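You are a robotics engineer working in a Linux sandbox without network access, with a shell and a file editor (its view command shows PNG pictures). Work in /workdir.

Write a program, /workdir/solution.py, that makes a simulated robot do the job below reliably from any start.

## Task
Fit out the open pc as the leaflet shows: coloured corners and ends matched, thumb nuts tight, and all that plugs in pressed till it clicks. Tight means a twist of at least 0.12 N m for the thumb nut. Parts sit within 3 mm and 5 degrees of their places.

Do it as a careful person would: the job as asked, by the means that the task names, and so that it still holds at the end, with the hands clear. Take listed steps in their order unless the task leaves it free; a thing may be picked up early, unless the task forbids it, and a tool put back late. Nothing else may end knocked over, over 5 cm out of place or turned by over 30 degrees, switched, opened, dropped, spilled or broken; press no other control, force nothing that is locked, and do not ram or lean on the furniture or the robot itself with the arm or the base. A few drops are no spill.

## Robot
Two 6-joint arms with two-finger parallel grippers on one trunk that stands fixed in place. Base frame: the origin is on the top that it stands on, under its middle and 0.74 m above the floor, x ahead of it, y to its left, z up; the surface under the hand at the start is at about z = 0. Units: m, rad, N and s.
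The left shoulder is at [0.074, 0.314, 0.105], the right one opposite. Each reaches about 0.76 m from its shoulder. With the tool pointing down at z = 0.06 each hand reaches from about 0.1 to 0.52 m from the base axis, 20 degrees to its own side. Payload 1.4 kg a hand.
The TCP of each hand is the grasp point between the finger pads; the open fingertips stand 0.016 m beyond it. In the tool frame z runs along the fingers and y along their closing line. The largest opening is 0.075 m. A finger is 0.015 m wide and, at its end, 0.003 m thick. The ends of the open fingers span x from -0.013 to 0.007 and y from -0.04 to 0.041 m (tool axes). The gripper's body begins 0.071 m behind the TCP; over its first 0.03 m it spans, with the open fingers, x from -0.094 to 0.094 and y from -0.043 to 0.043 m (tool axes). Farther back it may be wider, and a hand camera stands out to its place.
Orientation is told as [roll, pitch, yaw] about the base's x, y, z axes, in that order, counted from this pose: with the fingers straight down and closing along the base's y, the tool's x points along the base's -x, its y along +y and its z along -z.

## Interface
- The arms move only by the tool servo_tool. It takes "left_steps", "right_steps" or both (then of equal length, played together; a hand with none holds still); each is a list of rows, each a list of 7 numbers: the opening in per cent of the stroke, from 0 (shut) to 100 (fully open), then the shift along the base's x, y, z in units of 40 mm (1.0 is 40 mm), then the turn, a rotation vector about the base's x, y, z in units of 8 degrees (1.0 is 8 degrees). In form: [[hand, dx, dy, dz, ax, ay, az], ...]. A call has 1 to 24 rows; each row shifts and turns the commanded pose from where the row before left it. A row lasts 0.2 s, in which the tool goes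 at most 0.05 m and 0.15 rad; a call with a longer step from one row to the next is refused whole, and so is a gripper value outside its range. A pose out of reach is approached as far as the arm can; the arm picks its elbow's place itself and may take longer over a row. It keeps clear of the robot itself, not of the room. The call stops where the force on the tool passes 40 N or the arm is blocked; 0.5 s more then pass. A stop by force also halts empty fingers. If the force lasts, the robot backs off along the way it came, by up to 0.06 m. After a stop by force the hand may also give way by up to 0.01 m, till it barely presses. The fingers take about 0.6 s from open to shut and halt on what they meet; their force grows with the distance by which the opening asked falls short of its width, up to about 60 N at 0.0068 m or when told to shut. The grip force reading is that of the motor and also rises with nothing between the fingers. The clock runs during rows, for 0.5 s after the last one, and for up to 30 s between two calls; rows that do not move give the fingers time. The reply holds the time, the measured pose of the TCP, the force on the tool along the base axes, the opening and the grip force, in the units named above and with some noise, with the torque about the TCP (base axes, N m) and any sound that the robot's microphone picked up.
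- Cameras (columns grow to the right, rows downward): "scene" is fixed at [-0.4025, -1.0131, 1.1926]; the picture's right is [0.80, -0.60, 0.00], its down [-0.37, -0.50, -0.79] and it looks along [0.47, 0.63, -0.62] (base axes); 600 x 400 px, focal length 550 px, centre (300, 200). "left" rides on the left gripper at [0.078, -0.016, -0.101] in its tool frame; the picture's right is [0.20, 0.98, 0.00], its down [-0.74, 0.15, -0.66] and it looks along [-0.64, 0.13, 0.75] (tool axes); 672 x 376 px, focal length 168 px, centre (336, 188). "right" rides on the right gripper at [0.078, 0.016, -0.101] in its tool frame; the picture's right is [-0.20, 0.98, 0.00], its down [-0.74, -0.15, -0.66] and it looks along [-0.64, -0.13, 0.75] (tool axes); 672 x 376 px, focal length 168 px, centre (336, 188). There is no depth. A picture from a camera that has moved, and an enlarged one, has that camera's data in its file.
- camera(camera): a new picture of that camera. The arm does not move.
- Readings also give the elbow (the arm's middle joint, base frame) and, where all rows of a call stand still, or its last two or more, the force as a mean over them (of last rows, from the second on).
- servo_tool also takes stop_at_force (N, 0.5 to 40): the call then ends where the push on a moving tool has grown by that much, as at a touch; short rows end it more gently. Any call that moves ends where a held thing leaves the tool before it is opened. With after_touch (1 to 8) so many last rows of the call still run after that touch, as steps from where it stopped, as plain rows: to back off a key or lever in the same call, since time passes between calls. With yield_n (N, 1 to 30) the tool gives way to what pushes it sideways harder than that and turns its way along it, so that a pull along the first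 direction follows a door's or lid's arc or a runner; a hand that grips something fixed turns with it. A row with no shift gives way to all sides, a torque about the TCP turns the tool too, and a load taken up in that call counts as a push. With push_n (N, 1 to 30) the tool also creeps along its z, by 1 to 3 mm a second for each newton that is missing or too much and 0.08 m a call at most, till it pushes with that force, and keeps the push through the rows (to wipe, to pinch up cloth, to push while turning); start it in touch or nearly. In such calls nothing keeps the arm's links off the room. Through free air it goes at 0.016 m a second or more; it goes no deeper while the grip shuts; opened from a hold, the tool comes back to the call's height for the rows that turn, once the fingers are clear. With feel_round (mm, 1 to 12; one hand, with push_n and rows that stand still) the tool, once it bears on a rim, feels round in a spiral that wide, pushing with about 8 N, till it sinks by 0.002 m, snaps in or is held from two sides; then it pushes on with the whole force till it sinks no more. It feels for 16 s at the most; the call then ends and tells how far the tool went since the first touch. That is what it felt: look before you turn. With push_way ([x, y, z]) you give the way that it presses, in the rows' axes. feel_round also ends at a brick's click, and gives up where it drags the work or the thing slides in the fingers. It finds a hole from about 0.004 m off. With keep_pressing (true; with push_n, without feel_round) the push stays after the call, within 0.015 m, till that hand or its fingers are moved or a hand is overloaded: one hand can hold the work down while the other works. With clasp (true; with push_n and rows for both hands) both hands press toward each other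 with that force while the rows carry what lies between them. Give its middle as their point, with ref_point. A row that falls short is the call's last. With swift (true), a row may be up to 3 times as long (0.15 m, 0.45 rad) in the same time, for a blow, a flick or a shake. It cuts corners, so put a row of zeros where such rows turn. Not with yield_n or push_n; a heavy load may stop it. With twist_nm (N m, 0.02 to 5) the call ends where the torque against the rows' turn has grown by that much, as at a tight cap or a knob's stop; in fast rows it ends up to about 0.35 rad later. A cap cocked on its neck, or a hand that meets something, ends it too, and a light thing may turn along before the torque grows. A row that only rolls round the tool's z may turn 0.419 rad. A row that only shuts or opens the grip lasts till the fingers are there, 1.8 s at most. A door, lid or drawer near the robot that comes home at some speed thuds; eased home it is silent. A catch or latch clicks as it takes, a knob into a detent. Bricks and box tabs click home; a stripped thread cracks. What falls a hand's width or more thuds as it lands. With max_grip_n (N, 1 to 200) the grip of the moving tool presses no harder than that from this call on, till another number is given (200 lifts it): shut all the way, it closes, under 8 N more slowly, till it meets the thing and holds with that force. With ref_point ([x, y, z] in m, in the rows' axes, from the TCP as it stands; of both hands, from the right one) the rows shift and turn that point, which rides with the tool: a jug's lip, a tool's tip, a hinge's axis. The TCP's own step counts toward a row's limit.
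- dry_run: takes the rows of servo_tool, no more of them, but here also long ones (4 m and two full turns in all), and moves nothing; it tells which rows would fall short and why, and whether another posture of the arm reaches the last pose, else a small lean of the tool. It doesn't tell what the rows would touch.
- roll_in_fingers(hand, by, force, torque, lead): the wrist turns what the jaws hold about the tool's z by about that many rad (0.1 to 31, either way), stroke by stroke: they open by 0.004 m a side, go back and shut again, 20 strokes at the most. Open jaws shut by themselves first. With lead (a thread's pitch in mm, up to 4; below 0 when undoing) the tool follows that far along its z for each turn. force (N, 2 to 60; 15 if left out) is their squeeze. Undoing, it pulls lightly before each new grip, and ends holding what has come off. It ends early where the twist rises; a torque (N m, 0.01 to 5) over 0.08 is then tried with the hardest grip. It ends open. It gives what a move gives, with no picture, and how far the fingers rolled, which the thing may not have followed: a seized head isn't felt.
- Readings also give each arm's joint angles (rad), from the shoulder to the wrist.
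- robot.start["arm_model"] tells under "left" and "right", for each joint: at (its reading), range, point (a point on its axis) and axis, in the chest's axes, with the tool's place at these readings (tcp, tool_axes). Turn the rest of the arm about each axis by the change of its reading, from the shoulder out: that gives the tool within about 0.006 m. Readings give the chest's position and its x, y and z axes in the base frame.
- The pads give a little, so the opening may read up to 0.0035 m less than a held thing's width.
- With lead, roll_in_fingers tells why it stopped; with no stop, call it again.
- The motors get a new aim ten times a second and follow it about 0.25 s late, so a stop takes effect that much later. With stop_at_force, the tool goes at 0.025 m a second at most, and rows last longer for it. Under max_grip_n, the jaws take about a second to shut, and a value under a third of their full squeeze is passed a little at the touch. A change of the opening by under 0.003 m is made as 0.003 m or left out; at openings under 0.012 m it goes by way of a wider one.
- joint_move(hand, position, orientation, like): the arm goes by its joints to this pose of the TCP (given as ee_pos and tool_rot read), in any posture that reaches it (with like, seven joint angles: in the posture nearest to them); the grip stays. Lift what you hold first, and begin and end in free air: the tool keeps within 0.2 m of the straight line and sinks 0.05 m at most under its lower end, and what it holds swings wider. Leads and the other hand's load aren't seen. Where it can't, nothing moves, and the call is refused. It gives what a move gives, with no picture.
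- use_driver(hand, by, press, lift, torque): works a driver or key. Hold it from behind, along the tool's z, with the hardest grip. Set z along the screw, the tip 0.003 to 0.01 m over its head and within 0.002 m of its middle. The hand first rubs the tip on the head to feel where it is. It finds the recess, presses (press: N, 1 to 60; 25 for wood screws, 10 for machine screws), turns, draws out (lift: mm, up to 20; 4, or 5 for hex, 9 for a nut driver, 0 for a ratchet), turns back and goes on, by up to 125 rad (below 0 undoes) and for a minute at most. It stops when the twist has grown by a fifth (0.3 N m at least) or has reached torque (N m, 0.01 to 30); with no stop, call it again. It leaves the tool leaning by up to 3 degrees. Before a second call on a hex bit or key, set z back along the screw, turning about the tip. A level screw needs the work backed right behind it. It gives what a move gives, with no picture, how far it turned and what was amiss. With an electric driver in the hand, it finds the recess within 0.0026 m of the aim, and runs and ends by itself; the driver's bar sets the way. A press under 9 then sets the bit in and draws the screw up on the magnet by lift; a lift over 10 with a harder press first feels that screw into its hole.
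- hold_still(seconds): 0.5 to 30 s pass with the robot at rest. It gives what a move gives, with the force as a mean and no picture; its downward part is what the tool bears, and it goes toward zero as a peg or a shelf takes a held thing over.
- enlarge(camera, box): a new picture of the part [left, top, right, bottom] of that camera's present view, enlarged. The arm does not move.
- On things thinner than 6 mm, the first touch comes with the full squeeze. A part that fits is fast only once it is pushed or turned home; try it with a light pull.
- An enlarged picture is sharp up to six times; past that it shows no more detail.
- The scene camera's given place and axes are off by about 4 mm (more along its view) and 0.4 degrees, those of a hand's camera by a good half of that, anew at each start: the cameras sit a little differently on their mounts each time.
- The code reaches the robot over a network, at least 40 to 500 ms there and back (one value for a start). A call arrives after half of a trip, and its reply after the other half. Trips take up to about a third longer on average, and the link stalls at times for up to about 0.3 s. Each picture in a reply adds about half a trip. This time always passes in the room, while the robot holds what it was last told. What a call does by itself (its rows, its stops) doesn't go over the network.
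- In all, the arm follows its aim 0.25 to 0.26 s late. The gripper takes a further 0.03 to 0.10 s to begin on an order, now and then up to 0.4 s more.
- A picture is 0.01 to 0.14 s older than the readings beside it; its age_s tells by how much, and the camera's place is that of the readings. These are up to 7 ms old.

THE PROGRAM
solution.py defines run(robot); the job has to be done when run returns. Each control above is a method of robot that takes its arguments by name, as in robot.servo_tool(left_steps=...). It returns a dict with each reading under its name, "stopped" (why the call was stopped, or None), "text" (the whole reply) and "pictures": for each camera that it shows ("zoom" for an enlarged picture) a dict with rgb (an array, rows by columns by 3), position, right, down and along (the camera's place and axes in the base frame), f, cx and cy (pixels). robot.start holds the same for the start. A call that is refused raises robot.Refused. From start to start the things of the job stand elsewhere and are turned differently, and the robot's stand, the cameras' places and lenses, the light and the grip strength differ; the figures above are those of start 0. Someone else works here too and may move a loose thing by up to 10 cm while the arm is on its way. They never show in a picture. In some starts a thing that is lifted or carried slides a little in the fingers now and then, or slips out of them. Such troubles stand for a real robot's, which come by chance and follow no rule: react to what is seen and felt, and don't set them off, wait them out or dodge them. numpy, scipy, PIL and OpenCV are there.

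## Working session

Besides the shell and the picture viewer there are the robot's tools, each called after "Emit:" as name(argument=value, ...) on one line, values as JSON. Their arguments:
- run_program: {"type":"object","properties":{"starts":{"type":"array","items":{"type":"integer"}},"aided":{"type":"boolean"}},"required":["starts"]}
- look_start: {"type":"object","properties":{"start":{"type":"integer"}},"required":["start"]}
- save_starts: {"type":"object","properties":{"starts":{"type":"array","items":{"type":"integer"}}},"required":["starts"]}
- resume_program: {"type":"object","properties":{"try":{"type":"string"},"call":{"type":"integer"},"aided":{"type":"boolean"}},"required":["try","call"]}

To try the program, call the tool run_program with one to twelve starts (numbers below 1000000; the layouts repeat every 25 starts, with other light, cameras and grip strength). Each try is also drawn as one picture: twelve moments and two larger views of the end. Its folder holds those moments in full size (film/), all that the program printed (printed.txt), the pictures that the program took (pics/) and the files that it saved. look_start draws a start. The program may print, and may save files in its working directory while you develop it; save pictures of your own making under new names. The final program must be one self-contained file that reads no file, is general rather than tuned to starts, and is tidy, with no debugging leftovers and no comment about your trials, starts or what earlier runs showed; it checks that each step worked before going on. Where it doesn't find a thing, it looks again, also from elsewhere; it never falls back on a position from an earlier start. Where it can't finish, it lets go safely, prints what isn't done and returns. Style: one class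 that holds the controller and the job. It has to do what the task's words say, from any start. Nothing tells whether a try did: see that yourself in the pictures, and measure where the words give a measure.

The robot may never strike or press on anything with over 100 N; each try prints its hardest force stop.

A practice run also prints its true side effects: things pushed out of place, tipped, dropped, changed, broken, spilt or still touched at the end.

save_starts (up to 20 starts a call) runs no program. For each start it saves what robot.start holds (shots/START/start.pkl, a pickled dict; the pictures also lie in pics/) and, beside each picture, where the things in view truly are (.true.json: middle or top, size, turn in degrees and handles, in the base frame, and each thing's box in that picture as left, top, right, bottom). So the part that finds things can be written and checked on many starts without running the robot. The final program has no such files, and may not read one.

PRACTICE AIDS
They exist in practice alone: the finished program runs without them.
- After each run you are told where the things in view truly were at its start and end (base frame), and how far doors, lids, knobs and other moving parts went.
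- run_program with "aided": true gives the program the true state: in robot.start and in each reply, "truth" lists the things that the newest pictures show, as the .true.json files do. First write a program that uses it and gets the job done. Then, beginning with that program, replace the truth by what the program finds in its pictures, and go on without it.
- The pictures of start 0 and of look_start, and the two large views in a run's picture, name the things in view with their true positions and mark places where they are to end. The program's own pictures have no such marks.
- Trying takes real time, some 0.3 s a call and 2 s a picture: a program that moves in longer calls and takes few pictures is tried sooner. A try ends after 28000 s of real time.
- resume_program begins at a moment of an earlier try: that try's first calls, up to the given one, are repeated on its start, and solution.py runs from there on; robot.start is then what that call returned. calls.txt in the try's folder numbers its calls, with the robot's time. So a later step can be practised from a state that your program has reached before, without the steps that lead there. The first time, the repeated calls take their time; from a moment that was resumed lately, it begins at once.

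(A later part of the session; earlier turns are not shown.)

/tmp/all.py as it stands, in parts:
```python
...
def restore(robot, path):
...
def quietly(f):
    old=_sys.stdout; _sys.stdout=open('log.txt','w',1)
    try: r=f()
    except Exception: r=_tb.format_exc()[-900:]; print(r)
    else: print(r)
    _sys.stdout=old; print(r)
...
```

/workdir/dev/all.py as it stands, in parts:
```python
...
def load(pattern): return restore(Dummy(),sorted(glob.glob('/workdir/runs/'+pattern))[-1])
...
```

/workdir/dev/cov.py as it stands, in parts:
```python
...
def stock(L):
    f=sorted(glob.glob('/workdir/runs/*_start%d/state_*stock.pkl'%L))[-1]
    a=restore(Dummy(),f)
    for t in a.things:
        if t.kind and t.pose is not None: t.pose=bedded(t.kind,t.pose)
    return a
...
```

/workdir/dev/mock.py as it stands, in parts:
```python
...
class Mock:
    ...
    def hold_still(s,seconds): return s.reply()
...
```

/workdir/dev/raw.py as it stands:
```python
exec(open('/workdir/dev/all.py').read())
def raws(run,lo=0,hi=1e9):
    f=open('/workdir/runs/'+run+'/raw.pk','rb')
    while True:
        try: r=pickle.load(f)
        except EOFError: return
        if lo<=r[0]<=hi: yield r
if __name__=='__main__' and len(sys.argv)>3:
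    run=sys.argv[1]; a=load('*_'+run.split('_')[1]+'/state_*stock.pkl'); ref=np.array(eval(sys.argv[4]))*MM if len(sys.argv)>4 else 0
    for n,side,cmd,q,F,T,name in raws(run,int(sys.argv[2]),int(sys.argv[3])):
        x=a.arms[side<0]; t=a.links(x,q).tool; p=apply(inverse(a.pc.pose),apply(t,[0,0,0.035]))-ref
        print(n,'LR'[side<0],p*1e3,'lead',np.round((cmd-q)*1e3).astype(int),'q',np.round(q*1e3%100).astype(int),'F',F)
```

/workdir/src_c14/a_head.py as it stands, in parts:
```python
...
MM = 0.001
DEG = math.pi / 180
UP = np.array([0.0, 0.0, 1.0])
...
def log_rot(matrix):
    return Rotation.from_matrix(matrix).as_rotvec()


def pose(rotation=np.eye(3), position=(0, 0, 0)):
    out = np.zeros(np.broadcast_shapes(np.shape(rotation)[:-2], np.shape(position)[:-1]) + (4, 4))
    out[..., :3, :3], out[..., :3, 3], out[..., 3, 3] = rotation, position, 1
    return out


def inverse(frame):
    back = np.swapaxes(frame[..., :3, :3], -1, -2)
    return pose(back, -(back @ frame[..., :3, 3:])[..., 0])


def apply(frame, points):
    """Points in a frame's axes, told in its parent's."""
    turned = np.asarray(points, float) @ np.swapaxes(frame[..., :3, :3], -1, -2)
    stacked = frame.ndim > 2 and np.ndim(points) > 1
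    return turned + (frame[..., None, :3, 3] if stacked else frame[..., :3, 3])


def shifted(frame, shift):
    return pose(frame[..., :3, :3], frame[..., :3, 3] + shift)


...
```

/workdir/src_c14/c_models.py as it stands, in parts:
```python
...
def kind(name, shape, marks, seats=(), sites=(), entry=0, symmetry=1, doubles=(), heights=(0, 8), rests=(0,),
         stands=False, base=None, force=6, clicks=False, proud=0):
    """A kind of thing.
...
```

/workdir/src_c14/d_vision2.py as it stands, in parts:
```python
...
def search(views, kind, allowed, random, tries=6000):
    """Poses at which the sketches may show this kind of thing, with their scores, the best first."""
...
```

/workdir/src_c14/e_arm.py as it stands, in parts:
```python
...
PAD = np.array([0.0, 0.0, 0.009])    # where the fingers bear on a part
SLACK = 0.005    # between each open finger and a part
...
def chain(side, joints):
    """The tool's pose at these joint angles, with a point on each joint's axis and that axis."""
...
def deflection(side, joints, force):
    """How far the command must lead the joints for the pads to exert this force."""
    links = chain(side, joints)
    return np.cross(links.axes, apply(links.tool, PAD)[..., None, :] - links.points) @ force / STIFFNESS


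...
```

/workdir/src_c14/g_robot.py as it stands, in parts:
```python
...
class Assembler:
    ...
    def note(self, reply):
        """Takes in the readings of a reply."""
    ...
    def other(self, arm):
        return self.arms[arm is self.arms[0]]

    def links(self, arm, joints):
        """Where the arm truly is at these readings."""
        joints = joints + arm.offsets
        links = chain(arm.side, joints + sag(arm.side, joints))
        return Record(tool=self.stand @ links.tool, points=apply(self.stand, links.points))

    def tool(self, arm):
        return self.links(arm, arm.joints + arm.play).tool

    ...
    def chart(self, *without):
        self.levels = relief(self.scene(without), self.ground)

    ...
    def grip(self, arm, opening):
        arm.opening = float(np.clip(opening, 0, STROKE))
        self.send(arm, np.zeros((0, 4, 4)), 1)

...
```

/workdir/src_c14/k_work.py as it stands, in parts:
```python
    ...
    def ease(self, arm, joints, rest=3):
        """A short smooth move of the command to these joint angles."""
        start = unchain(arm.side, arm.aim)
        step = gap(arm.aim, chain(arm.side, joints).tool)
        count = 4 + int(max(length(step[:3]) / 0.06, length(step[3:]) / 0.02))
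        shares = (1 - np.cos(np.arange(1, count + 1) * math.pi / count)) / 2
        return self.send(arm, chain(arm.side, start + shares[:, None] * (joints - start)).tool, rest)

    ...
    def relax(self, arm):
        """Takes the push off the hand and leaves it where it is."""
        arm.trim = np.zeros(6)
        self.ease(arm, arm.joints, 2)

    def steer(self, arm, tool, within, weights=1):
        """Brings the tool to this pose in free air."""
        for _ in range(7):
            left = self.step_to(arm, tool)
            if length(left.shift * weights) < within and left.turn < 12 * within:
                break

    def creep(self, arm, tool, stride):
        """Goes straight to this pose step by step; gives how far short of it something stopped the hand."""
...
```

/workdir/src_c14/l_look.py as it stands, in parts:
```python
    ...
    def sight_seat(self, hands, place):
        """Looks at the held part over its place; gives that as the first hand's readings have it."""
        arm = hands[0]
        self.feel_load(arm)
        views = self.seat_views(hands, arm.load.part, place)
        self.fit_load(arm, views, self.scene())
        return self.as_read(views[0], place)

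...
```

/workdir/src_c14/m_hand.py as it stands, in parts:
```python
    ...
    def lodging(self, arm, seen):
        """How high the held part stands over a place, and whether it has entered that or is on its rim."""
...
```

```bash
cd /workdir && cat > /tmp/r1.py <<'E'
exec(open('/workdir/dev/raw.py').read().split("if __name__")[0])
run=sys.argv[1]; a=load(run+'/state_*stock.pkl')
print('pc yaw',math.atan2(a.pc.pose[1,0],a.pc.pose[0,0])/DEG)
ref=None
for n,side,cmd,q,F,T,name in raws(run,int(sys.argv[2]),int(sys.argv[3])):
    x=a.arms[side<0]
    if (side>0)!=(sys.argv[4]=='L'): continue
    t=inverse(a.pc.pose)@a.links(x,q).tool
    if ref is None: ref=t; print('tool z',np.round(t[:3,2],2),'q',np.round(q,2))
    p=apply(t,[0,0,0.035])-apply(ref,[0,0,0.035])
    print(n,p*1e3,log_rot(t[:3,:3]@ref[:3,:3].T)/DEG,'lead',np.round((cmd-q)*1e3).astype(int),'F',F)
E
python3 /tmp/r1.py 047_start82 1158 1208 L
```

```text
pc yaw -1.1868256567176063
tool z [ 0.2 -0.  -1. ] q [0.7 0.4 1.6 0.9 1.7 0.6]
1158 [0. 0. 0.] [0. 0. 0.] lead [ 1 -2 -6  1  0  2] F [-1.3  0.7 -0.8]
1159 [ 0.3 -0.5  1. ] [-0.  -0.1 -0. ] lead [ 2  1 -7  2 -1  3] F [-0.3  1.  -0.5]
1160 [-0.1 -1.1  1.3] [-0.1 -0.1 -0. ] lead [  2   4 -10   4  -1   3] F [ 0.   0.1 -0.6]
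1161 [-0.3 -1.1  1. ] [-0. -0. -0.] lead [ 1  8 -5 -3 -1  4] F [-0.4 -0.2 -0.3]
1162 [ 0.8 -1.5 -0.9] [-0.  -0.1 -0. ] lead [ 1  8 -4  0 -3  4] F [0.3 0.6 1. ]
1163 [ 0.6 -1.5 -1.4] [0.  0.1 0.1] lead [  2   6   9 -12  -2   2] F [-1.5  1.8  1.2]
1164 [ 0.5 -1.5 -1.9] [-0.  -0.   0.1] lead [  1   8  14 -16  -4   1] F [ 1.1 -1.3  3.7]
1165 [ 0.7 -1.5 -2.4] [-0.  -0.1  0.1] lead [  1   9  20 -21  -5   0] F [ 2.3 -1.2  4.8]
1168 [ 0.3 -0.9 -3.7] [-0.2 -0.3  0.1] lead [ 1 43 13 25  1 -1] F [-0.1 -0.2  7.5]
1169 [ 0.7  0.2 -7.3] [0.4 0.5 0.1] lead [ 4 25 27 14  3  3] F [-3.2  0.9  9.7]
1173 [-1.6 -2.  -7.1] [-0.   0.8 -0.1] lead [ 10  38  27  38 -42   5] F [ 0.6 -0.2  7.4]
1174 [-2.9 -1.8 -8.1] [ 0.   0.9 -0.2] lead [  8  77  46  53 -40   5] F [ 0.8  0.7 14.6]
1175 [-3.5 -1.3 -9. ] [ 0.4  0.9 -0.2] lead [  6 103  67  58 -44   3] F [ 1.1  1.4 18.9]
1176 [ -5.6   0.3 -12.4] [ 1.   1.4 -0.2] lead [  5 120  80  63 -45   2] F [-1.   1.5 23.5]
1177 [ -6.7   1.  -15.7] [ 1.1  1.8 -0.2] lead [  5 134  88  72 -42   2] F [ 2.4 -1.1 27. ]
1178 [ -7.1   1.3 -16.1] [ 1.1  1.9 -0.2] lead [  6 154  98  79 -40   2] F [ 1.3 -0.8 30.6]
1179 [ -7.4   1.4 -16.4] [ 1.2  2.1 -0.2] lead [  6 165 111  80 -39   2] F [-0.9  1.3 33.8]
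1183 [ 0.4 -0.5 -6.9] [0.4 0.2 0.2] lead [1 0 0 0 0 0] F [-1.1  1.6  0.2]
1184 [ 0.3 -1.  -6.4] [0.4 0.2 0.2] lead [  1 -14 -36  31   0   0] F [-3.1  1.8 -7.8]
1187 [ 0.5 -0.4 -6. ] [0.9 1.1 0.2] lead [ -2 -20 -30  27 -16  -7] F [-1.8  1.4 -7.5]
1188 [ 0.3 -0.4 -5.2] [0.7 1.7 0.3] lead [ -2 -32 -31  33 -20 -11] F [-1.2  0.4 -8.8]
1189 [ 0.  -0.4 -4.7] [0.7 1.9 0.2] lead [ -1 -47 -27  33 -23 -14] F [ -0.1   1.  -11.1]
1190 [-0.  -0.3 -4.4] [0.6 1.9 0.2] lead [  0 -59 -26  36 -24 -15] F [  1.9  -2.  -11.4]
1191 [-1.2 -0.9 -4. ] [ 0.5  1.9 -0. ] lead [ -1 -68 -29  40 -25 -17] F [  4.   -2.8 -13.8]
1192 [-1.3 -0.5 -3.9] [ 0.5  1.9 -0.2] lead [  1 -76 -33  45 -25 -15] F [  3.2  -4.3 -15. ]
1193 [-3.2 -0.4 -3.3] [ 0.5  2.3 -0.6] lead [  2 -84 -34  42 -19  -9] F [  2.   -1.6 -15.7]
1194 [-3.1 -1.4 -3.1] [-0.2  1.4 -0.7] lead [  2 -72 -36  41 -15  -3] F [  4.7  -3.4 -13.6]
1195 [-3.2 -1.4 -3.3] [-0.2  1.4 -0.7] lead [  3 -64 -39  41 -11   2] F [  3.4  -2.2 -13. ]
1196 [-3.  -1.3 -3.3] [-0.3  1.4 -0.5] lead [  4 -56 -42  41  -7   5] F [  0.8  -0.7 -12.9]
1197 [-3.1 -1.3 -3.3] [-0.1  1.7 -0.5] lead [  5 -54 -36  32  -2  10] F [  1.6   0.6 -13.5]
1198 [-2.9 -1.3 -3.3] [ 0.   1.5 -0.5] lead [  5 -50 -32  26  -1  13] F [  3.2  -1.1 -10.6]
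1199 [-2.8 -1.4 -3.4] [ 0.   1.5 -0.5] lead [  6 -46 -29  21   1  16] F [ 2.9 -1.5 -8.7]
1200 [-2.8 -1.4 -3.5] [ 0.2  1.4 -0.5] lead [  5 -43 -25  14  -1  18] F [  0.6   1.1 -10.4]
1201 [-2.8 -1.4 -3.5] [ 0.2  1.4 -0.5] lead [  4 -39 -20   7  -1  20] F [ 1.7 -0.2 -7.5]
1202 [-2.4 -1.1 -3.8] [ 0.2  1.4 -0.4] lead [  4 -37 -16   1  -2  21] F [ 0.4  0.  -6.8]
1203 [-2.5 -1.3 -3.9] [ 0.2  1.4 -0.3] lead [  3 -33 -11  -6  -3  21] F [ 0.8  1.4 -5.7]
1204 [-2.5 -1.1 -3.9] [ 0.2  1.4 -0.3] lead [  2 -29  -7 -12  -4  21] F [ 3.  -1.1 -3.9]
1205 [-2.6 -1.3 -4. ] [ 0.1  1.4 -0.3] lead [  1 -25  -4 -18  -5  21] F [ 3.4 -1.5 -2.3]
1208 [-3.1  0.  -5.5] [ 0.4  1.4 -0.4] lead [ 0 39 19 13  0  2] F [-0.2 -0.5  6.6]
```

```bash
cd /workdir && cat > /tmp/r2.py <<'E'
exec(open('/workdir/dev/raw.py').read().split("if __name__")[0])
import re
for spec in sys.argv[1:]:
    run,sec=spec.split(':'); print('##',spec)
    R={(r[0]):r for r in raws(run)}
    on=False; last=None
    for l in open('/workdir/runs/%s/log.txt'%run):
        if l.startswith('=='): on=l.split()[1]==sec; continue
        if not on: continue
        m=re.match(r'\[(\d+)\] +(\w+)',l)
        if not m: print(l[:80].strip()); continue
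        n,w=int(m[1]),m[2]
        if w in('touch','seen','felt','pressed','HEARD','PC','seated'):
            if last is not None and w=='touch':
                F=[R[k][4][2] for k in range(last,n) if k in R and R[k][6]]
                print('      pull %.0f'%min(F+[0]))
            if w=='felt':
                print('[%d] felt'%n,re.search(r"first touch': (\[.*?\])",l)[1] if 'first touch' in l else '',re.search(r"'heard': '(.*?)'",l)[1] if "'heard': '" in l else '', 'STOP' if 'stopped in' in l else '')
            else: print(re.sub(r' +',' ',l)[:110].strip())
            if w in('pressed','seen','felt'): last=n
E
python3 /tmp/r2.py 046_start73:6.1 047_start83:6.0 047_start83:6.1 046_start72:6.0 047_start76:6.0 047_start80:6.0 046_start65:6.0
```

```text
## 046_start73:6.1
[1107] touch [-0.1 -0.2 0.1 0.7 -0.4 3.3] F [-1.6 1.6 5.2]
[1109] seen [-0.3 -0.3 0.4 1.4 0. 4. ] height 4.4 F [-1.6 1.6 5.2] rim
[1111] felt [-0.0003, 0.0003, -0.0007]  
[1114] seen [-0.6 -0.6 0.4 0.8 -0.5 3.4] height 4.1 F [ 4.9 -2.5 2.2] in
[1123] pressed 41 F [ 2.5 -1.9 0.2] silent
      pull -14
[1147] touch [-0.1 0. 0.2 0.9 -0.8 10.8] F [ 0.3 -1.5 -0.1]
[1149] seen [-0. 0.4 0.3 -0.1 0.1 11.7] height 12.2 F [ 0.3 -1.5 -0.1]
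Trying again: the memory module does not go home.
      pull -3
[1188] touch [ 0. -0.2 0.3 0.3 -0.4 6.5] F [ 1.9 -1.7 3.9]
[1190] seen [ 0.2 -0.1 0.4 -0. -0.1 6.6] height 6.8 F [ 1.9 -1.7 3.9] rim
[1192] felt [0.0001, -0.0003, -0.0039] snap 
## 047_start83:6.0
[934] touch [-0.3 -0.3 0. 0.5 -0.5 5.2] F [-2.1 1.4 3.9]
[936] seen [-0.3 -0.4 0.2 1.6 -0.3 6. ] height 6.5 F [-2.1 1.4 3.9] rim
[938] felt [-0.0001, -0.0003, -0.0023]  
[941] seen [-0.1 -0.8 0.3 1.5 -0.4 3.5] height 4.4 F [ 5.1 -6.2 3.1] rim
      pull -12
[964] touch [-0.2 -0.4 0. 0.5 -0.6 4.7] F [ 2.5 -2.9 -1.3]
[966] seen [-0.1 -0.5 0.2 1.2 -0.4 5.1] height 5.7 F [ 2.5 -2.9 -1.3] rim
[968] felt [-0.0003, 0.0, -0.0022]  
[971] seen [-0.2 -1.3 0.4 2.2 0.5 3.3] height 4.8 F [-2.7 2.4 -0.5] rim
      pull -13
[994] touch [-0.3 -0.4 -0.1 0.2 0.1 4.6] F [-0.1 -0.8 -3.2]
[996] seen [-0.4 -0.4 0.2 1.3 -0.5 5.3] height 5.8 F [-0.1 -0.8 -3.2] rim
[998] felt [-0.0002, 0.0002, -0.0026]  
[1001] seen [-0.9 -0.9 0.2 1.1 -0.7 2.4] height 3.5 F [-0.1 1.4 -0.8] in
[1008] pressed 35 F [-2.7 3.6 -1.6] silent
      pull -14
[1032] touch [-0.3 -0.2 -0. 0.2 -1.3 3.1] F [ 3.4 -3.8 -1.7]
[1034] seen [-0.3 -1.4 0.3 1.2 -0.4 3.2] height 4.8 F [ 3.4 -3.8 -1.7] rim
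[1036] felt [0.0001, 0.0001, -0.0014]  
[1039] seen [-0.7 -1.3 0.2 0.8 -1.1 2. ] height 3.6 F [ 5.6 -6.7 3.2] in
[1046] pressed 35 F [-4.9 4.5 -1.5] silent
Trying again: the memory module does not go home.
      pull -14
[1089] touch [ 0. 0.1 0. -0.1 -0.4 5.4] F [-0.2 -0.6 3.8]
[1091] seen [-0. 0. -0. -0.4 -0.5 6.3] height 6.3 F [-0.2 -0.6 3.8] rim
[1093] felt [-0.0001, -0.0001, -0.0032]  
[1096] seen [ 0.1 -0.3 0.1 -0.2 -0.1 2.2] height 2.5 F [-8.3 7.9 -1.9] in
[1104] pressed 38 F [ 0.7 -0.2 -0.1] silent
      pull -13
[1128] touch [ 0. -0.3 0. 0.2 0.1 3.8] F [ 1.7 -2.1 -3.2] click
## 047_start83:6.1
[1169] touch [-0.3 -0.2 0. 0.8 -0.5 5.4] F [-1.5 1.1 2.8]
[1171] seen [-0.4 -0.3 0.2 0.5 -0.5 6.4] height 6.7 F [-1.5 1.1 2.8] rim
[1173] felt [-0.0003, -0.0002, -0.0037]  
[1176] seen [-0.1 -1.3 0.1 -0.4 -1.2 2.3] height 3.8 F [-6. 8.2 -3.1] in
[1183] pressed 35 F [-3. 4.1 -1.4] silent
      pull -14
[1207] touch [-0.2 -0.4 -0.1 0.3 -0.6 3.8] F [ 3.2 -3.5 -2.6]
[1209] seen [-0.2 -0.2 0.3 1. -0.6 4.1] height 4.3 F [ 3.2 -3.5 -2.6] rim
[1212] felt [0.0001, -0.0006, -0.0017] snap STOP
## 046_start72:6.0
[1069] touch [-0.1 -0.3 0. -0.6 0. 5.8] F [-0.6 0.4 4.5]
[1071] seen [ 0.1 -0.2 -0. -1. 0.4 6.3] height 6.5 F [-0.6 0.4 4.5] rim
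[1073] felt [0.0003, 0.0001, -0.0034]  
[1076] seen [-0.6 0.7 0.1 -0.9 0.4 3.5] height 4.3 F [ 4.9 -1.2 3.2] rim
      pull -10
[1093] touch [-0.3 -0.2 -0.1 -0.3 -0.3 2.9] F [ 2. -0.8 5.3]
[1095] seen [-0.1 -0. 0. -1.4 -0. 4.3] height 4.3 F [ 2. -0.8 5.3] rim
[1097] felt [0.0004, 0.0001, -0.0023]  
[1100] seen [-0.4 1.1 -0.1 -1.7 -0.9 2.9] height 4.2 F [ 4.9 -1.4 -0.6] in
[1108] pressed 41 F [-3.5 -0.2 36.1] silent
      pull -14
[1128] touch [-0.1 -0.1 0.1 -0.9 1.6 6. ] F [ 1.9 -0.9 5.1]
[1130] seen [-0.2 0.1 0.2 -1.2 3.1 7.1] height 7.2 F [ 1.9 -0.9 5.1] rim
[1132] felt [0.0004, -0.0024, -0.0042]  
[1135] seen [-1.2 0.8 0. -1.3 -0.7 2.8] height 3.7 F [-1.7 0.9 -0.2] in
[1145] pressed 44 F [ 2.4 -1.1 -0.2] silent
Trying again: the memory module does not go home.
      pull -8
[1183] touch [-0.1 -0.3 0.1 0.1 -0.1 6.6] F [ 1. -0.2 3.8]
[1185] seen [-0.1 -0.2 0.2 0.4 0.2 6.8] height 7.0 F [ 1. -0.2 3.8] rim
[1187] felt [-0.0002, -0.0001, -0.0041]  
[1190] seen [-0. -0.5 0.2 0.7 0.5 1.7] height 2.3 F [-2.7 1.3 0.5] in
[1191] pressed 8 F [0.3 2.3 7.6] click
## 047_start76:6.0
[1012] touch [ 0.1 -0.2 0. -0.6 -0.5 5.6] F [0.4 0.4 5.1]
[1014] seen [ 0.1 -0.3 0.2 -0.9 -0.2 6.2] height 6.5 F [0.4 0.4 5.1] rim
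[1016] felt [0.0, -0.0001, -0.0026]  
[1019] seen [ 0.5 -0.2 0.1 -0.8 0. 3.4] height 3.6 F [-5.3 -3. -1.5] in
[1028] pressed 44 F [ 0.5 1.4 36.9] silent
      pull -16
[1053] touch [ 0.1 -0.1 0.1 -1.6 -0.9 2.9] F [-2.7 -0.6 -4.4]
[1055] seen [-0. 0.2 0.2 -0.9 -0.4 2.9] height 3.1 F [-2.7 -0.6 -4.4] in
[1059] pressed 27 F [-0.6 -0.1 22.7] click
## 047_start80:6.0
[1182] touch [-0.3 -0.3 0.2 0.3 -0.2 6.1] F [ 0.8 -1.9 3. ]
[1184] seen [-0.1 -0.4 0.2 0.5 0.1 6.9] height 7.3 F [ 0.8 -1.9 3. ] rim
[1186] felt [-0.0002, 0.0, -0.0035]  
[1189] seen [-0.5 -1.2 0.2 0.1 -0.1 2.7] height 4.1 F [ 4.1 -3.8 2.8] in
[1197] pressed 41 F [ 0. -1.7 35.8] silent
      pull -15
[1221] touch [-0.1 -0.2 -0.1 -0.3 0.1 3.3] F [ 0.2 0.4 -3.8]
[1223] seen [-0.2 -0.1 0.3 0.1 0.1 3.2] height 3.3 F [ 0.2 0.4 -3.8] in
[1227] pressed 27 F [-0.4 0.4 24. ] click
## 046_start65:6.0
[1033] touch [-0.1 -0.2 0.1 0. -0.1 6.1] F [-2. 0.7 4.1]
[1035] seen [-0. -0.3 0.2 0. 0.2 6.6] height 7.0 F [-2. 0.7 4.1] rim
[1037] felt [-0.0002, -0.0002, -0.0035]  
[1040] seen [ 0.2 -0.6 0.4 0.3 1. 2.2] height 3.0 F [-0.3 -0.2 -2.4] in
[1048] pressed 41 F [-0.2 0.8 36. ] silent
      pull -15
[1073] touch [ 0.3 0.2 -0. -2.6 1.7 3.4] F [-2.6 2.7 -3.4]
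[1074] PC MOVED [ 0. 0. -1.3 -4.1 -0.4 0. ]
[1075] seen [ 0.5 0.5 0.4 -0. 0.3 3.1] height 3.7 F [-2.6 2.7 -3.4] in
[1079] pressed 27 F [-2.3 1.4 23.8] click
```

```bash
cd /workdir && ls exp | head -50; ls runs/047_start83/*.pkl; sed -n '1170,1173p' runs/047_start82/calls.txt; sed -n '1093,1097p' runs/047_start83/calls.txt; cat mk.sh; ls -t exp/*.py | xargs grep -l "restore(" | head -3
```

```text
dev.py
e1.py
e2.py
e3.py
e4.py
e5.py
e6.py
e7.py
e8.py
e9.py
feel.py
full.py
p1.py
p2.py
r1.py
r2.py
s1.py
s2.py
stock.py
t1.py
t2.py
runs/047_start83/state_0116_stock.pkl
runs/047_start83/state_0156_after_0_0.pkl
runs/047_start83/state_0203_after_1_0.pkl
runs/047_start83/state_0345_after_2_0.pkl
runs/047_start83/state_0480_after_2_1.pkl
runs/047_start83/state_0604_after_2_2.pkl
runs/047_start83/state_0741_after_2_3.pkl
runs/047_start83/state_0792_after_3_0.pkl
runs/047_start83/state_0839_after_4_0.pkl
runs/047_start83/state_0894_after_5_0.pkl
runs/047_start83/state_1051_trouble.pkl
runs/047_start83/state_1131_after_6_0.pkl
runs/047_start83/state_1215_after_6_1.pkl
runs/047_start83/state_1321_after_7_0.pkl
runs/047_start83/state_1337_trouble.pkl
runs/047_start83/state_1356_look.pkl
runs/047_start83/state_1414_after_8_0.pkl
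runs/047_start83/state_1472_after_9_0.pkl
runs/047_start83/state_1536_after_9_1.pkl
runs/047_start83/state_1599_after_10_0.pkl
1170 2731.8 s joint_move
1171 2731.9 s enlarge
1172 2732.2 s enlarge
1173 2734.9 s servo_tool
1093 2561.2 s servo_tool
1094 2562.1 s joint_move
1095 2562.2 s enlarge
1096 2562.4 s enlarge
1097 2565.0 s servo_tool
#!/bin/sh
cd /workdir; cat src/*.py exp/dev.py $1 > solution.py; python3 -m py_compile solution.py && python3 -m pyflakes solution.py 2>/dev/null | grep -v "imported but" | head
exp/dev.py
exp/r2.py
exp/r1.py
```

```bash
cd /workdir && cat src/n_job.py; grep -n "def deflection" -A14 src/e_arm.py; grep -n "def sag" -A12 src/e_arm.py
```

```text
    # ------------------------------------------------------------ the steps of the leaflet

    @property
    def mishaps(self):
        """What may go wrong in a step; a choice among no options at all shows as a ValueError or an IndexError."""
        return Trouble, self.robot.Refused, ValueError, IndexError

    def recover(self):
        """Eases both hands off whatever they touch and takes them clear."""
        self.chart()
        for arm in sorted(self.arms, key=lambda arm: bool(arm.load)):
            try:
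                self.relax(arm)
                if not arm.load and arm.width < MM:
                    self.grip(arm, 2 * SLACK)
                tool = self.tool(arm)
                room = lambda shifts: self.room_for(arm, self.displaced(arm, tool, shifts))
                if self.room_for(arm, arm.joints[None])[0] < 0.02:
                    ways = HOVER * np.array([UP, -tool[:3, Z]])
                    self.withdraw(arm, ways[(room(ways / 3) + room(ways)).argmax()])
                self.anchor(arm)
                if arm.load:
                    arm.load.sure = False
                else:
                    self.park(arm)
            except self.mishaps as trouble:
                print(f"While clearing the hands, {trouble}.")

    def persist(self, step, *arguments):
        """Repeats a step till it tells that it is done, and clears the hands after each setback."""
        self.setbacks = []
        for _ in range(6 * SETBACKS):
            if self.time > PATIENCE:
                break
            try:
                if step(*arguments):
                    return
            except self.mishaps as trouble:
                print(f"Trying again: {trouble}.")
                save(self, 'trouble')  #dbg
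                isinstance(trouble, (ValueError, IndexError)) and print('CRASH', _tb.format_exc()[-1200:])  #dbg
                self.recover()
                self.setbacks.append(self.attempt)
                if len(self.setbacks) > SETBACKS:
                    raise Trouble(trouble) from None
        raise Trouble("it does not get on")

    def advance(self, kind, seat):
        """Does the next thing that brings a part of this kind into this seat; tells whether it is home."""
        if self.pc.astray:
            self.look_for_pc()
        parts = [thing for thing in self.things if thing.kind and thing.kind.name == kind.name]
        for part in parts:
            if part.seat is not None and np.array_equal(part.seat, seat):
                return not kind.proud or self.tighten(part)
        for part in parts:
            if part.pose is None and (part.last is not None or all(p.pose is None or p.seat is not None for p in parts)):
                self.look_for(part)
        holder = next((arm for arm in self.arms if arm.load), None)
        if holder:
            self.feel_load(holder)
            plan = self.plan(holder.load.part, seat)
            plan.then() if plan.cost < np.inf else self.put_down(holder)
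            return False
        loose = [part for part in parts if part.seat is None and part.pose is not None]
        if not loose:
            raise Trouble(f"no {kind.name} was found")
        strayed = [part for part in loose if self.in_pc(apply(part.pose, part.shape.middle)[None])[0]]
        part, plan = min(((part, self.plan(part, seat)) for part in strayed or loose), key=lambda pair: pair[1].cost)
        low = np.ptp(apply(part.pose, part.shape.skin)[:, Z]) < 0.03 or plan.cost == np.inf
        aside = self.plan_shove(part) if low and plan.cost > 3 * REGRIP else plan
        if aside.cost + REGRIP < plan.cost:
            self.shove(aside.arm, part, aside.tool, aside.shift)
        elif plan.cost < np.inf:
            self.take(plan.arm, part, plan.grip)
        else:
            self.lose(part, "lies where no grip was found for it", doubted=True)
        return False

    def let_go(self):
        """Puts what is held down on the table, gently, and takes both hands away."""
        for arm in self.arms * 3:
            try:
                if arm.load:
                    self.put_down(arm)
            except self.mishaps as trouble:
                print(f"While letting go, {trouble}.")
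                self.recover()
                self.setbacks.append(self.attempt)
        self.recover()

    def get_ready(self):
        """Finds the PC, learns the arms' errors on it and takes stock of the table."""
        views = [view for arm in self.arms for view in self.sweep(arm, (0.6, -0.1, -0.8))]
        self.pc.pose = self.find_pc(views)
        self.calibrate()
        self.take_stock(views)
        return True

    def work(self):
        """Does the job in the leaflet's order."""
        steps = [(kind, seat) for kind in self.kinds for seat in kind.seats]
        try:
            self.wake()
            self.persist(self.get_ready)
            while steps:
                self.persist(self.advance, *steps[0])
                steps.pop(0)
            print("The PC is fitted out.")
        except self.mishaps as trouble:
            print(f"Stopped: {trouble}. Not fitted: {', '.join(kind.name for kind, _ in steps)}.")
        self.let_go()


def run(robot):
    Assembler(robot).work()
66:def deflection(side, joints, force):
67-    """How far the command must lead the joints for the pads to exert this force."""
68-    links = chain(side, joints)
69-    return np.cross(links.axes, apply(links.tool, PAD)[..., None, :] - links.points) @ force / STIFFNESS
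70-
71-
72-def leeway(joints):
73-    """How far the joints are from their nearest limit, and from bringing the wrist over the shoulder."""
74-    upper, lower, hand = np.moveaxis(np.cumsum(joints[..., 1:4], -1), -1, 0)
75-    out = UPPER_ARM * np.sin(upper) + FOREARM[X] * np.sin(lower) - FOREARM[Z] * np.cos(lower) + WRIST * np.sin(hand)
76-    return np.minimum(np.minimum(joints - JOINT_LOW, JOINT_HIGH - joints).min(-1), 4 * (out - 0.015))
77-
78-
79-def read_pose(reply, hand):
80-    rotation = Rotation.from_euler("xyz", reply[hand + "_tool_rot"]).as_matrix() @ DOWNWARD
60:def sag(side, joints):
61-    links = chain(side, joints)
62-    lever = apply(links.tool, [-0.035, 0, -0.11])[..., None, :] - links.points
63-    return SAG * (links.axes * np.cross(lever, -UP)).sum(-1)
64-
65-
66-def deflection(side, joints, force):
67-    """How far the command must lead the joints for the pads to exert this force."""
68-    links = chain(side, joints)
69-    return np.cross(links.axes, apply(links.tool, PAD)[..., None, :] - links.points) @ force / STIFFNESS
70-
71-
72-def leeway(joints):
```

```bash
cd /workdir && cat > exp/r1.py <<'E'
def pick_up(robot):
    t=robot.start['time_s']
    path,n,sec={2732:('047_start82/state_1256_trouble.pkl',1172,0),2562:('047_start83/state_1051_trouble.pkl',1096,0)}[int(t)]
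    a=restore(robot,path); a.robot.n=n
    a.robot.r.start=None
    r=a.robot.hold_still(seconds=0.5); a.note(r)
    for arm in a.arms: arm.aim=chain(arm.side,arm.joints).tool; arm.trim=np.zeros(6)
    arm=next(x for x in a.arms if x.load); arm.load.refused=False; arm.load.sure=True
    place=pose(position=arm.load.part.kind.seats[sec]); a.chart()
    return a,arm,[arm,a.other(arm)],place
def go(robot):
    a,arm,hands,place=pick_up(robot)
    def see(tag):
        seen=a.sight_seat(hands,place); print(tag,'clicks',a.clicks,'F',arm.force,'T',arm.torque*100); a.lodging(arm,seen)
    see('start'); see('start')
    joints=arm.joints
    for f in (8,16,22,27,31,35,22,8,0,16,27,0):
        a.ease(arm, joints+deflection(arm.side,joints,-f*UP),2); see('force %d'%f)
    return 'done'
def run(robot):
    quietly(lambda: go(robot))
E
sed -i "s/    a.robot.r.start=None\n//" exp/r1.py; sed -i '/a.robot.r.start=None/d' exp/r1.py; sed -i "s/t=robot.start\['time_s'\]/t=robot.hold_still(seconds=0.5)['time_s']; t=2732 if t>2650 else 2562/" exp/r1.py; ./mk.sh exp/r1.py
```

```text
(no output)
```

Emit:
resume_program(try="047_start82", call=1172)

```text
start 82: the program ran to its end; ended at 2792 s after 42 calls; force stops 2, the hardest at 40 N; side effects: pc ram1 is still touched; picture: runs/048_start82/film.png
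truly, at the start (base frame, m): processor middle [0.233, -0.183, 0.023], turned -91.0 degrees; large heat sink middle [0.41, -0.173, 0.018], turned -89.0 degrees; white case fan middle [0.228, -0.289, 0.036], turned -91.0 degrees; power supply middle [0.499, -0.144, 0.028], turned -1.0 degrees; thumb nut middle [0.473, -0.292, 0.008], turned 169.0 degrees; thumb nut middle [0.389, -0.315, 0.008], turned 65.0 degrees; thumb nut middle [0.218, 0.016, 0.008], turned 81.0 degrees; thumb nut middle [0.555, -0.255, 0.008], turned 145.0 degrees; red cooler fan middle [0.03, -0.161, 0.008], turned -100.0 degrees; small heat sink middle [0.652, -0.289, 0.01], turned 68.0 degrees; memory module middle [0.229, 0.372, 0.029], turned -85.0 degrees; memory module middle [0.273, 0.376, 0.029], turned -85.0 degrees; graphics card middle [0.452, 0.276, 0.008], turned 15.0 degrees; network card middle [0.176, 0.371, 0.011], turned -22.0 degrees; disk drive middle [0.416, 0.388, 0.046], turned -85.0 degrees; disk drive middle [0.462, 0.391, 0.046], turned -85.0 degrees
truly, at the end (base frame, m): large heat sink middle [0.417, 0.116, 0.041], turned -90.0 degrees; white case fan middle [0.418, 0.194, 0.04], turned 0.0 degrees; power supply middle [0.499, -0.144, 0.028], turned -1.0 degrees; thumb nut middle [0.455, 0.153, 0.049], turned 37.0 degrees; thumb nut middle [0.455, 0.078, 0.049], turned -63.0 degrees; thumb nut middle [0.38, 0.153, 0.049], turned -57.0 degrees; red cooler fan middle [0.417, 0.116, 0.059], turned -180.0 degrees; small heat sink middle [0.29, 0.037, 0.023], turned -90.0 degrees; memory module middle [0.229, 0.372, 0.029], turned -85.0 degrees; memory module middle [0.39, 0.051, 0.034], turned 0.0 degrees; graphics card middle [0.452, 0.276, 0.008], turned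 15.0 degrees; network card middle [0.176, 0.371, 0.011], turned -22.0 degrees; disk drive middle [0.416, 0.388, 0.046], turned -85.0 degrees; disk drive middle [0.462, 0.391, 0.046], turned -85.0 degrees; open pc middle [0.368, 0.071, 0.02], turned -90.0 degrees; pegged foam holder middle [0.254, -0.241, 0.01], turned -90.0 degrees
done
```

```bash
cd /workdir; grep -v register runs/048_start82/log.txt | cut -c1-170
```

```text
[1175] load memory module views 2 found 0.49 width 6.2 [-0.5  3.9 -0.6  2.4 -0.1 -1.2]
start clicks 2 F [ 0.8 -1.7  1.3] T [ 7. -3.  8.]
[1175]   seen [-0.  -0.6  0.8  1.6  0.5  3.1] height 3.8 F [ 0.8 -1.7  1.3] in
[1177] load memory module views 2 found 0.50 width 6.2 [ 0.1 -0.   0.  -0.2 -0.   0.1]
start clicks 2 F [ 0.8 -1.7  1.3] T [ 7. -3.  8.]
[1177]   seen [-0.1 -0.6  0.7  1.5  0.4  3.1] height 3.9 F [ 0.8 -1.7  1.3] in
[1180] load memory module views 2 found 0.49 width 6.2 [-0.   0.1  0.  -0.   0.   0.1]
force 8 clicks 2 F [-0.9  1.   6.6] T [ -5. -20.   4.]
[1180]   seen [ 0.2 -0.6  0.8  1.4  0.5  2.9] height 3.6 F [-0.9  1.   6.6] in
[1182] PC MOVED [0.  0.  1.2 3.4 1.3 0. ]
[1183] load memory module views 2 found 0.53 width 6.2 [ 0.2 -0.2  0.3 -1.9  0.1  0.7]
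force 16 clicks 2 F [-0.5 -0.4 16.5] T [ -3. -17.   2.]
[1183]   seen [ 0.2 -1.   0.3  1.2  0.4  3.2] height 4.4 F [-0.5 -0.4 16.5] rim
[1186] load memory module views 2 found 0.53 width 6.2 [ 0.  -0.1 -0.  -0.   0.  -0. ]
force 22 clicks 2 F [-1.4  1.  20.7] T [ -4. -41.   7.]
[1186]   seen [ 0.2 -1.2  0.3  1.5  0.3  2.8] height 4.2 F [-1.4  1.  20.7] in
[1188] PC MOVED [ 0.   0.   0.2 -3.6  2.4  0. ]
[1189] load memory module views 2 found 0.49 width 6.2 [ 0.1 -0.3 -0.3  1.7 -0.1 -0.4]
force 27 clicks 2 F [-1.6 -0.2 23.7] T [  1. -66.   6.]
[1189]   seen [ 0.4 -1.2  0.5  1.2  0.3  2.5] height 3.9 F [-1.6 -0.2 23.7] in
[1192] load memory module views 2 found 0.51 width 6.2 [-0.1 -0.7  0.1 -0.7  0.2  0.2]
force 31 clicks 2 F [ 0.3 -1.  27.1] T [  3. -23.   4.]
[1192]   seen [ 0.6 -1.4  0.2  1.4  0.   2.5] height 4.2 F [ 0.3 -1.  27.1] in
[1195] load memory module views 2 found 0.51 width 6.2 [ 0.  -0.4 -0.1  0.2 -0.1 -0.4]
force 35 clicks 2 F [-3.1 -0.1 30.2] T [ -3. -41.   7.]
[1195]   seen [ 0.7 -1.3  0.4  1.1  0.2  2.4] height 3.9 F [-3.1 -0.1 30.2] in
[1198] load memory module views 2 found 0.53 width 6.2 [-0.1  1.3  0.3 -1.2  0.   0.6]
force 22 clicks 2 F [-1.6  0.3 19.8] T [  3. -16.   3.]
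[1198]   seen [ 0.3 -1.3  0.4  1.2  0.4  2.2] height 3.7 F [-1.6  0.3 19.8] in
[1201] load memory module views 2 found 0.49 width 6.2 [-0.   0.  -0.3  1.6 -0.1 -0.5]
force 8 clicks 2 F [-1.1 -1.   7. ] T [ 5. -8.  2.]
[1201]   seen [ 0.1 -1.2  0.6  1.4  0.1  2.4] height 3.8 F [-1.1 -1.   7. ] in
[1203] PC MOVED [ 0.   0.  -0.1  4.8 -3.3  0. ]
[1204] load memory module views 2 found 0.52 width 6.2 [ 0.1  0.1  0.3 -1.7  0.1  0.6]
force 0 clicks 2 F [-2.6  0.3 -0.9] T [ -2. -10.   3.]
[1204]   seen [ 0.4 -1.3  0.4  1.   0.5  2.3] height 3.8 F [-2.6  0.3 -0.9] in
[1207] load memory module views 2 found 0.52 width 6.2 [ 0.1 -0.2  0.1  0.  -0.  -0. ]
force 16 clicks 2 F [ 0.   0.3 15.3] T [  5. -12.   0.]
[1207]   seen [ 0.4 -1.4  0.3  1.6  0.   2.4] height 4.0 F [ 0.   0.3 15.3] in
[1209] PC MOVED [ 0.   0.   0.  -3.1  2.8  0. ]
[1210] load memory module views 2 found 0.54 width 6.2 [-0.  -0.4 -0.1  0.1  0.  -0.1]
force 27 clicks 2 F [-3.1  0.3 24.9] T [-10. -40.   6.]
[1210]   seen [ 0.5 -1.3  0.3  1.1  0.4  2.4] height 3.9 F [-3.1  0.3 24.9] in
[1213] load memory module views 2 found 0.50 width 6.2 [-0.   0.7  0.  -0.1 -0.   0.2]
force 0 clicks 2 F [ 0.9 -1.6 -0.2] T [8. 0. 1.]
[1213]   seen [ 0.5 -1.4  0.2  1.2  0.1  2.6] height 4.2 F [ 0.9 -1.6 -0.2] in
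done
```

```bash
cd /workdir && cat > /tmp/head.py <<'E'
def pick_up(robot):
    a=restore(robot,'047_start82/state_1256_trouble.pkl'); a.robot.n=1172
    a.note(a.robot.hold_still(seconds=0.5))
    for arm in a.arms: arm.aim=chain(arm.side,arm.joints).tool; arm.trim=np.zeros(6)
    arm=next(x for x in a.arms if x.load); arm.load.refused=False; arm.load.sure=True
    place=pose(position=arm.load.part.kind.seats[0]); a.chart()
    return a,arm,[arm,a.other(arm)],place
def run(robot):
    quietly(lambda: go(robot))
    print(''.join(l[:150] for l in open('log.txt') if 'register' not in l and 'load mem' not in l and 'PC MOVED' not in l))
def go(robot):
    a,arm,hands,place=pick_up(robot)
    def see(tag):
        seen=a.sight_seat(hands,place); print(tag,'clicks',a.clicks,'T',arm.torque*100,end=' '); a.lodging(arm,seen); return seen
    see('start')
    joints=arm.joints; ex,ey=a.pc.pose[:3,X],a.pc.pose[:3,Y]
    lean=lambda f: a.ease(arm, joints+deflection(arm.side,joints,f),2)
E
cat /tmp/head.py > exp/r1.py; cat >> exp/r1.py <<'E'
    for d,x,y in [(8,-5,0),(8,-10,0),(14,-10,0),(14,0,0),(8,5,0),(8,10,0),(14,10,0),(14,0,0),(12,0,6),(12,0,-6),(16,0,0),(0,0,0)]:
        lean(-d*UP+x*ex+y*ey); see('f %d %d %d'%(d,x,y))
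        if a.clicks>2: break
    lean(-10*UP); see('after'); lean(-20*UP); see('after20'); lean(0*UP); see('after0')
    return 'done'
E
./mk.sh exp/r1.py
```

```text
(no output)
```

Emit:
resume_program(try="047_start82", call=1172)

```text
start 82: the program ran to its end; ended at 2800 s after 48 calls; force stops 0; side effects: pc ram1 is still touched; picture: runs/049_start82/film.png
truly, at the start (base frame, m): processor middle [0.233, -0.183, 0.023], turned -91.0 degrees; large heat sink middle [0.41, -0.173, 0.018], turned -89.0 degrees; white case fan middle [0.228, -0.289, 0.036], turned -91.0 degrees; power supply middle [0.499, -0.144, 0.028], turned -1.0 degrees; thumb nut middle [0.473, -0.292, 0.008], turned 169.0 degrees; thumb nut middle [0.389, -0.315, 0.008], turned 65.0 degrees; thumb nut middle [0.218, 0.016, 0.008], turned 81.0 degrees; thumb nut middle [0.555, -0.255, 0.008], turned 145.0 degrees; red cooler fan middle [0.03, -0.161, 0.008], turned -100.0 degrees; small heat sink middle [0.652, -0.289, 0.01], turned 68.0 degrees; memory module middle [0.229, 0.372, 0.029], turned -85.0 degrees; memory module middle [0.273, 0.376, 0.029], turned -85.0 degrees; graphics card middle [0.452, 0.276, 0.008], turned 15.0 degrees; network card middle [0.176, 0.371, 0.011], turned -22.0 degrees; disk drive middle [0.416, 0.388, 0.046], turned -85.0 degrees; disk drive middle [0.462, 0.391, 0.046], turned -85.0 degrees
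truly, at the end (base frame, m): large heat sink middle [0.417, 0.116, 0.041], turned -90.0 degrees; white case fan middle [0.418, 0.194, 0.04], turned 0.0 degrees; power supply middle [0.499, -0.144, 0.028], turned -1.0 degrees; thumb nut middle [0.38, 0.078, 0.049], turned 33.0 degrees; thumb nut middle [0.455, 0.153, 0.049], turned 37.0 degrees; thumb nut middle [0.455, 0.078, 0.049], turned -63.0 degrees; thumb nut middle [0.38, 0.153, 0.049], turned -57.0 degrees; red cooler fan middle [0.417, 0.116, 0.059], turned -180.0 degrees; small heat sink middle [0.29, 0.037, 0.023], turned -90.0 degrees; memory module middle [0.229, 0.372, 0.029], turned -85.0 degrees; memory module middle [0.39, 0.051, 0.034], turned 0.0 degrees; graphics card middle [0.452, 0.276, 0.008], turned 15.0 degrees; network card middle [0.176, 0.371, 0.011], turned -22.0 degrees; disk drive middle [0.416, 0.388, 0.046], turned -85.0 degrees; disk drive middle [0.462, 0.391, 0.046], turned -85.0 degrees; open pc middle [0.368, 0.071, 0.02], turned -90.0 degrees
done
start clicks 2 T [ 6.  0. 10.] [1175]   seen [ 0.1 -0.8  0.3  1.4  0.2  3.1] height 4.1 F [ 0.6 -1.3  0.7] in
f 8 -5 0 clicks 2 T [ -2. -21.   4.] [1178]   seen [ 0.1 -0.9  0.2  1.2  0.3  3.2] height 4.2 F [ 3.5 -0.2  8.1] in
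f 8 -10 0 clicks 2 T [  2. -24.   2.] [1181]   seen [-0.  -1.   0.3  1.5  0.4  3.2] height 4.3 F [ 9.9 -1.3  9.2] rim
f 14 -10 0 clicks 2 T [ -4. -47.   1.] [1184]   seen [ 0.2 -1.1  0.3  1.2  0.5  2.9] height 4.1 F [ 7.   0.7 12.8] in
f 14 0 0 clicks 2 T [ -1. -15.   2.] [1187]   seen [ 0.1 -1.   0.6  1.2  0.3  3. ] height 4.1 F [-0.1 -0.5 12.5] in
f 8 5 0 clicks 2 T [5. 1. 7.] [1190]   seen [-0.1 -1.1  0.7  1.4  0.3  3. ] height 4.2 F [-4.  -1.4  8.2] in
f 8 10 0 clicks 2 T [-6. -8.  2.] [1193]   seen [ 0.2 -1.2  0.4  1.1  0.2  2.7] height 4.0 F [-10.7   1.4   6.5] in
f 14 10 0 clicks 2 T [-1. -5.  0.] [1196]   seen [ 0.2 -1.3  0.1  1.1  0.4  2.6] height 4.1 F [-9.8  0.9 13. ] in
f 14 0 0 clicks 2 T [ -8. -26.   3.] [1199]   seen [ 0.3 -1.2  0.3  1.3  0.5  2.4] height 3.8 F [-2.9  1.  12.7] in
f 12 0 6 clicks 2 T [-20. -25.   4.] [1202]   seen [ 0.3 -1.2  0.3  1.4  0.1  2.8] height 4.2 F [-2.9 -4.7 10.4] in
f 12 0 -6 clicks 2 T [30.  0.  5.] [1205]   seen [ 0.2 -1.4  0.4  1.2  0.7  2.3] height 3.9 F [ 0.   3.4 11.5] in
f 16 0 0 clicks 2 T [10.  6.  2.] [1208]   seen [ 0.4 -1.4  0.3  1.3  0.4  2.6] height 4.2 F [ 1.1 -1.7 15.2] in
f 0 0 0 clicks 2 T [ 3. -2.  2.] [1211]   seen [ 0.  -1.4  0.1  1.3  0.3  2.2] height 3.9 F [ 0.9 -1.6  0.7] in
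after clicks 2 T [8. 8. 4.] [1214]   seen [ 0.1 -1.4  0.4  1.5  0.3  2.7] height 4.4 F [ 1.5 -1.6 11.5] rim
after20 clicks 2 T [  3. -10.   3.] [1217]   seen [ 0.2 -1.4  0.3  1.1  0.2  2.4] height 4.0 F [-1.1  0.5 18.3] in
after0 clicks 2 T [-1. -9.  7.] [1220]   seen [ 0.3 -1.3  0.4  1.1  0.6  2.1] height 3.7 F [-4.2  3.6 -0.7] in
done
```

```bash
cd /workdir && cat /tmp/head.py > exp/r1.py; cat >> exp/r1.py <<'E'
    load=arm.load; frame=a.tool(arm)@load.pose; print('grip at',apply(inverse(load.pose),PAD)/MM)
    a.relax(arm); a.grip(arm,load.width+2*SLACK)
    goal=shifted(a.tool(arm),0.045*ex); a.creep(arm,goal,15*MM); a.steer(arm,goal,1*MM)
    a.grip(arm,0); load.pose=inverse(a.tool(arm))@frame
    see('regripped'); see('regripped')
    joints=arm.joints
    for d in (8,12,16,22,27,31,35):
        lean(-d*UP); see('f %d'%d)
        if a.clicks>2: break
    lean(-3*UP); see('after')
    return 'done'
E
./mk.sh exp/r1.py
```

```text
(no output)
```

Emit:
resume_program(try="047_start82", call=1172)

```text
start 82: the program ran to its end; ended at 2783 s after 39 calls; force stops 0; side effects: pc ram1 is still touched; picture: runs/050_start82/film.png
truly, at the start (base frame, m): processor middle [0.233, -0.183, 0.023], turned -91.0 degrees; large heat sink middle [0.41, -0.173, 0.018], turned -89.0 degrees; white case fan middle [0.228, -0.289, 0.036], turned -91.0 degrees; power supply middle [0.499, -0.144, 0.028], turned -1.0 degrees; thumb nut middle [0.473, -0.292, 0.008], turned 169.0 degrees; thumb nut middle [0.389, -0.315, 0.008], turned 65.0 degrees; thumb nut middle [0.218, 0.016, 0.008], turned 81.0 degrees; thumb nut middle [0.555, -0.255, 0.008], turned 145.0 degrees; red cooler fan middle [0.03, -0.161, 0.008], turned -100.0 degrees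; small heat sink middle [0.652, -0.289, 0.01], turned 68.0 degrees; memory module middle [0.229, 0.372, 0.029], turned -85.0 degrees; memory module middle [0.273, 0.376, 0.029], turned -85.0 degrees; graphics card middle [0.452, 0.276, 0.008], turned 15.0 degrees; network card middle [0.176, 0.371, 0.011], turned -22.0 degrees; disk drive middle [0.416, 0.388, 0.046], turned -85.0 degrees; disk drive middle [0.462, 0.391, 0.046], turned -85.0 degrees
truly, at the end (base frame, m): large heat sink middle [0.417, 0.116, 0.041], turned -90.0 degrees; white case fan middle [0.418, 0.194, 0.04], turned 0.0 degrees; power supply middle [0.499, -0.144, 0.028], turned -1.0 degrees; thumb nut middle [0.38, 0.078, 0.049], turned 33.0 degrees; thumb nut middle [0.455, 0.153, 0.049], turned 37.0 degrees; thumb nut middle [0.455, 0.078, 0.049], turned -64.0 degrees; thumb nut middle [0.38, 0.153, 0.049], turned -57.0 degrees; red cooler fan middle [0.417, 0.116, 0.059], turned -180.0 degrees; small heat sink middle [0.29, 0.037, 0.023], turned -90.0 degrees; memory module middle [0.229, 0.372, 0.029], turned -85.0 degrees; memory module middle [0.39, 0.051, 0.034], turned 0.0 degrees; graphics card middle [0.452, 0.276, 0.008], turned 15.0 degrees; network card middle [0.176, 0.371, 0.011], turned -22.0 degrees; disk drive middle [0.416, 0.388, 0.046], turned -85.0 degrees; disk drive middle [0.462, 0.391, 0.046], turned -85.0 degrees; open pc middle [0.368, 0.071, 0.02], turned -90.0 degrees
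done
start clicks 2 T [ 6.  0. 10.] [1175]   seen [ 0.1 -0.8  0.3  1.4  0.2  3.1] height 4.1 F [ 0.6 -1.3  0.7] in
grip at [-20.9   0.1  24.8]
regripped clicks 2 T [ 6. -6. 13.] [1185]   seen [-0.5 -1.   0.1  1.3  0.1  3.2] height 4.3 F [-2.1  0.4 -0.1] rim
regripped clicks 2 T [ 6. -6. 13.] [1187]   seen [-0.6 -1.   0.1  1.3  0.   3.2] height 4.4 F [-2.1  0.4 -0.1] rim
f 8 clicks 2 T [ -7. -16.   5.] [1190]   seen [-0.2 -1.1  0.1  1.4 -0.   3.4] height 4.6 F [-2.8  0.3  6.2] rim
f 12 clicks 2 T [  0. -14.   3.] [1193]   seen [-0.3 -1.1  0.1  1.3  0.1  3. ] height 4.3 F [-0.4  0.2 11.2] rim
f 16 clicks 2 T [ -6. -19.   4.] [1196]   seen [-0.2 -1.1  0.2  1.2  0.1  2.7] height 4.0 F [-3.3  1.5 15.4] in
f 22 clicks 2 T [ -1. -19.   3.] [1199]   seen [-0.2 -1.2  0.1  1.3 -0.   2.8] height 4.2 F [-1.  -0.4 20.3] in
f 27 clicks 2 T [ -8. -39.   8.] [1202]   seen [ 0.  -1.2  0.1  1.2  0.1  3.1] height 4.5 F [-1.4  0.5 24.4] rim
f 31 clicks 2 T [ -1. -20.   4.] [1205]   seen [-0.1 -1.2  0.   1.1 -0.3  2.9] height 4.3 F [ 0.1 -1.5 27.4] rim
f 35 clicks 2 T [ -5. -25.   4.] [1208]   seen [ 1.4 -1.   1.   1.7 -1.8  3.8] height 5.1 F [ 0.6 -2.1 31.7] rim
after clicks 2 T [-2. -4.  3.] [1211]   seen [-0.2 -1.4  0.   1.1 -0.1  2.5] height 4.1 F [-0.3  0.4  3.9] in
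done
```

```bash
cd /workdir && cat /tmp/head.py > exp/r1.py; cat >> exp/r1.py <<'E'
    for d,x,y in [(16,-8,0),(24,-12,0),(24,-17,0),(28,-21,0),(16,-21,0),(28,-8,0),(28,12,0),(28,20,0),(28,0,0),(28,0,10),(28,0,-10),(28,-15,0),(0,0,0)]:
        r=lean(-d*UP+x*ex+y*ey); see('f %d %d %d'%(d,x,y))
        if a.clicks>2 or r['halt']: break
    lean(-3*UP); see('after')
    return 'done'
E
./mk.sh exp/r1.py
```

```text
(no output)
```

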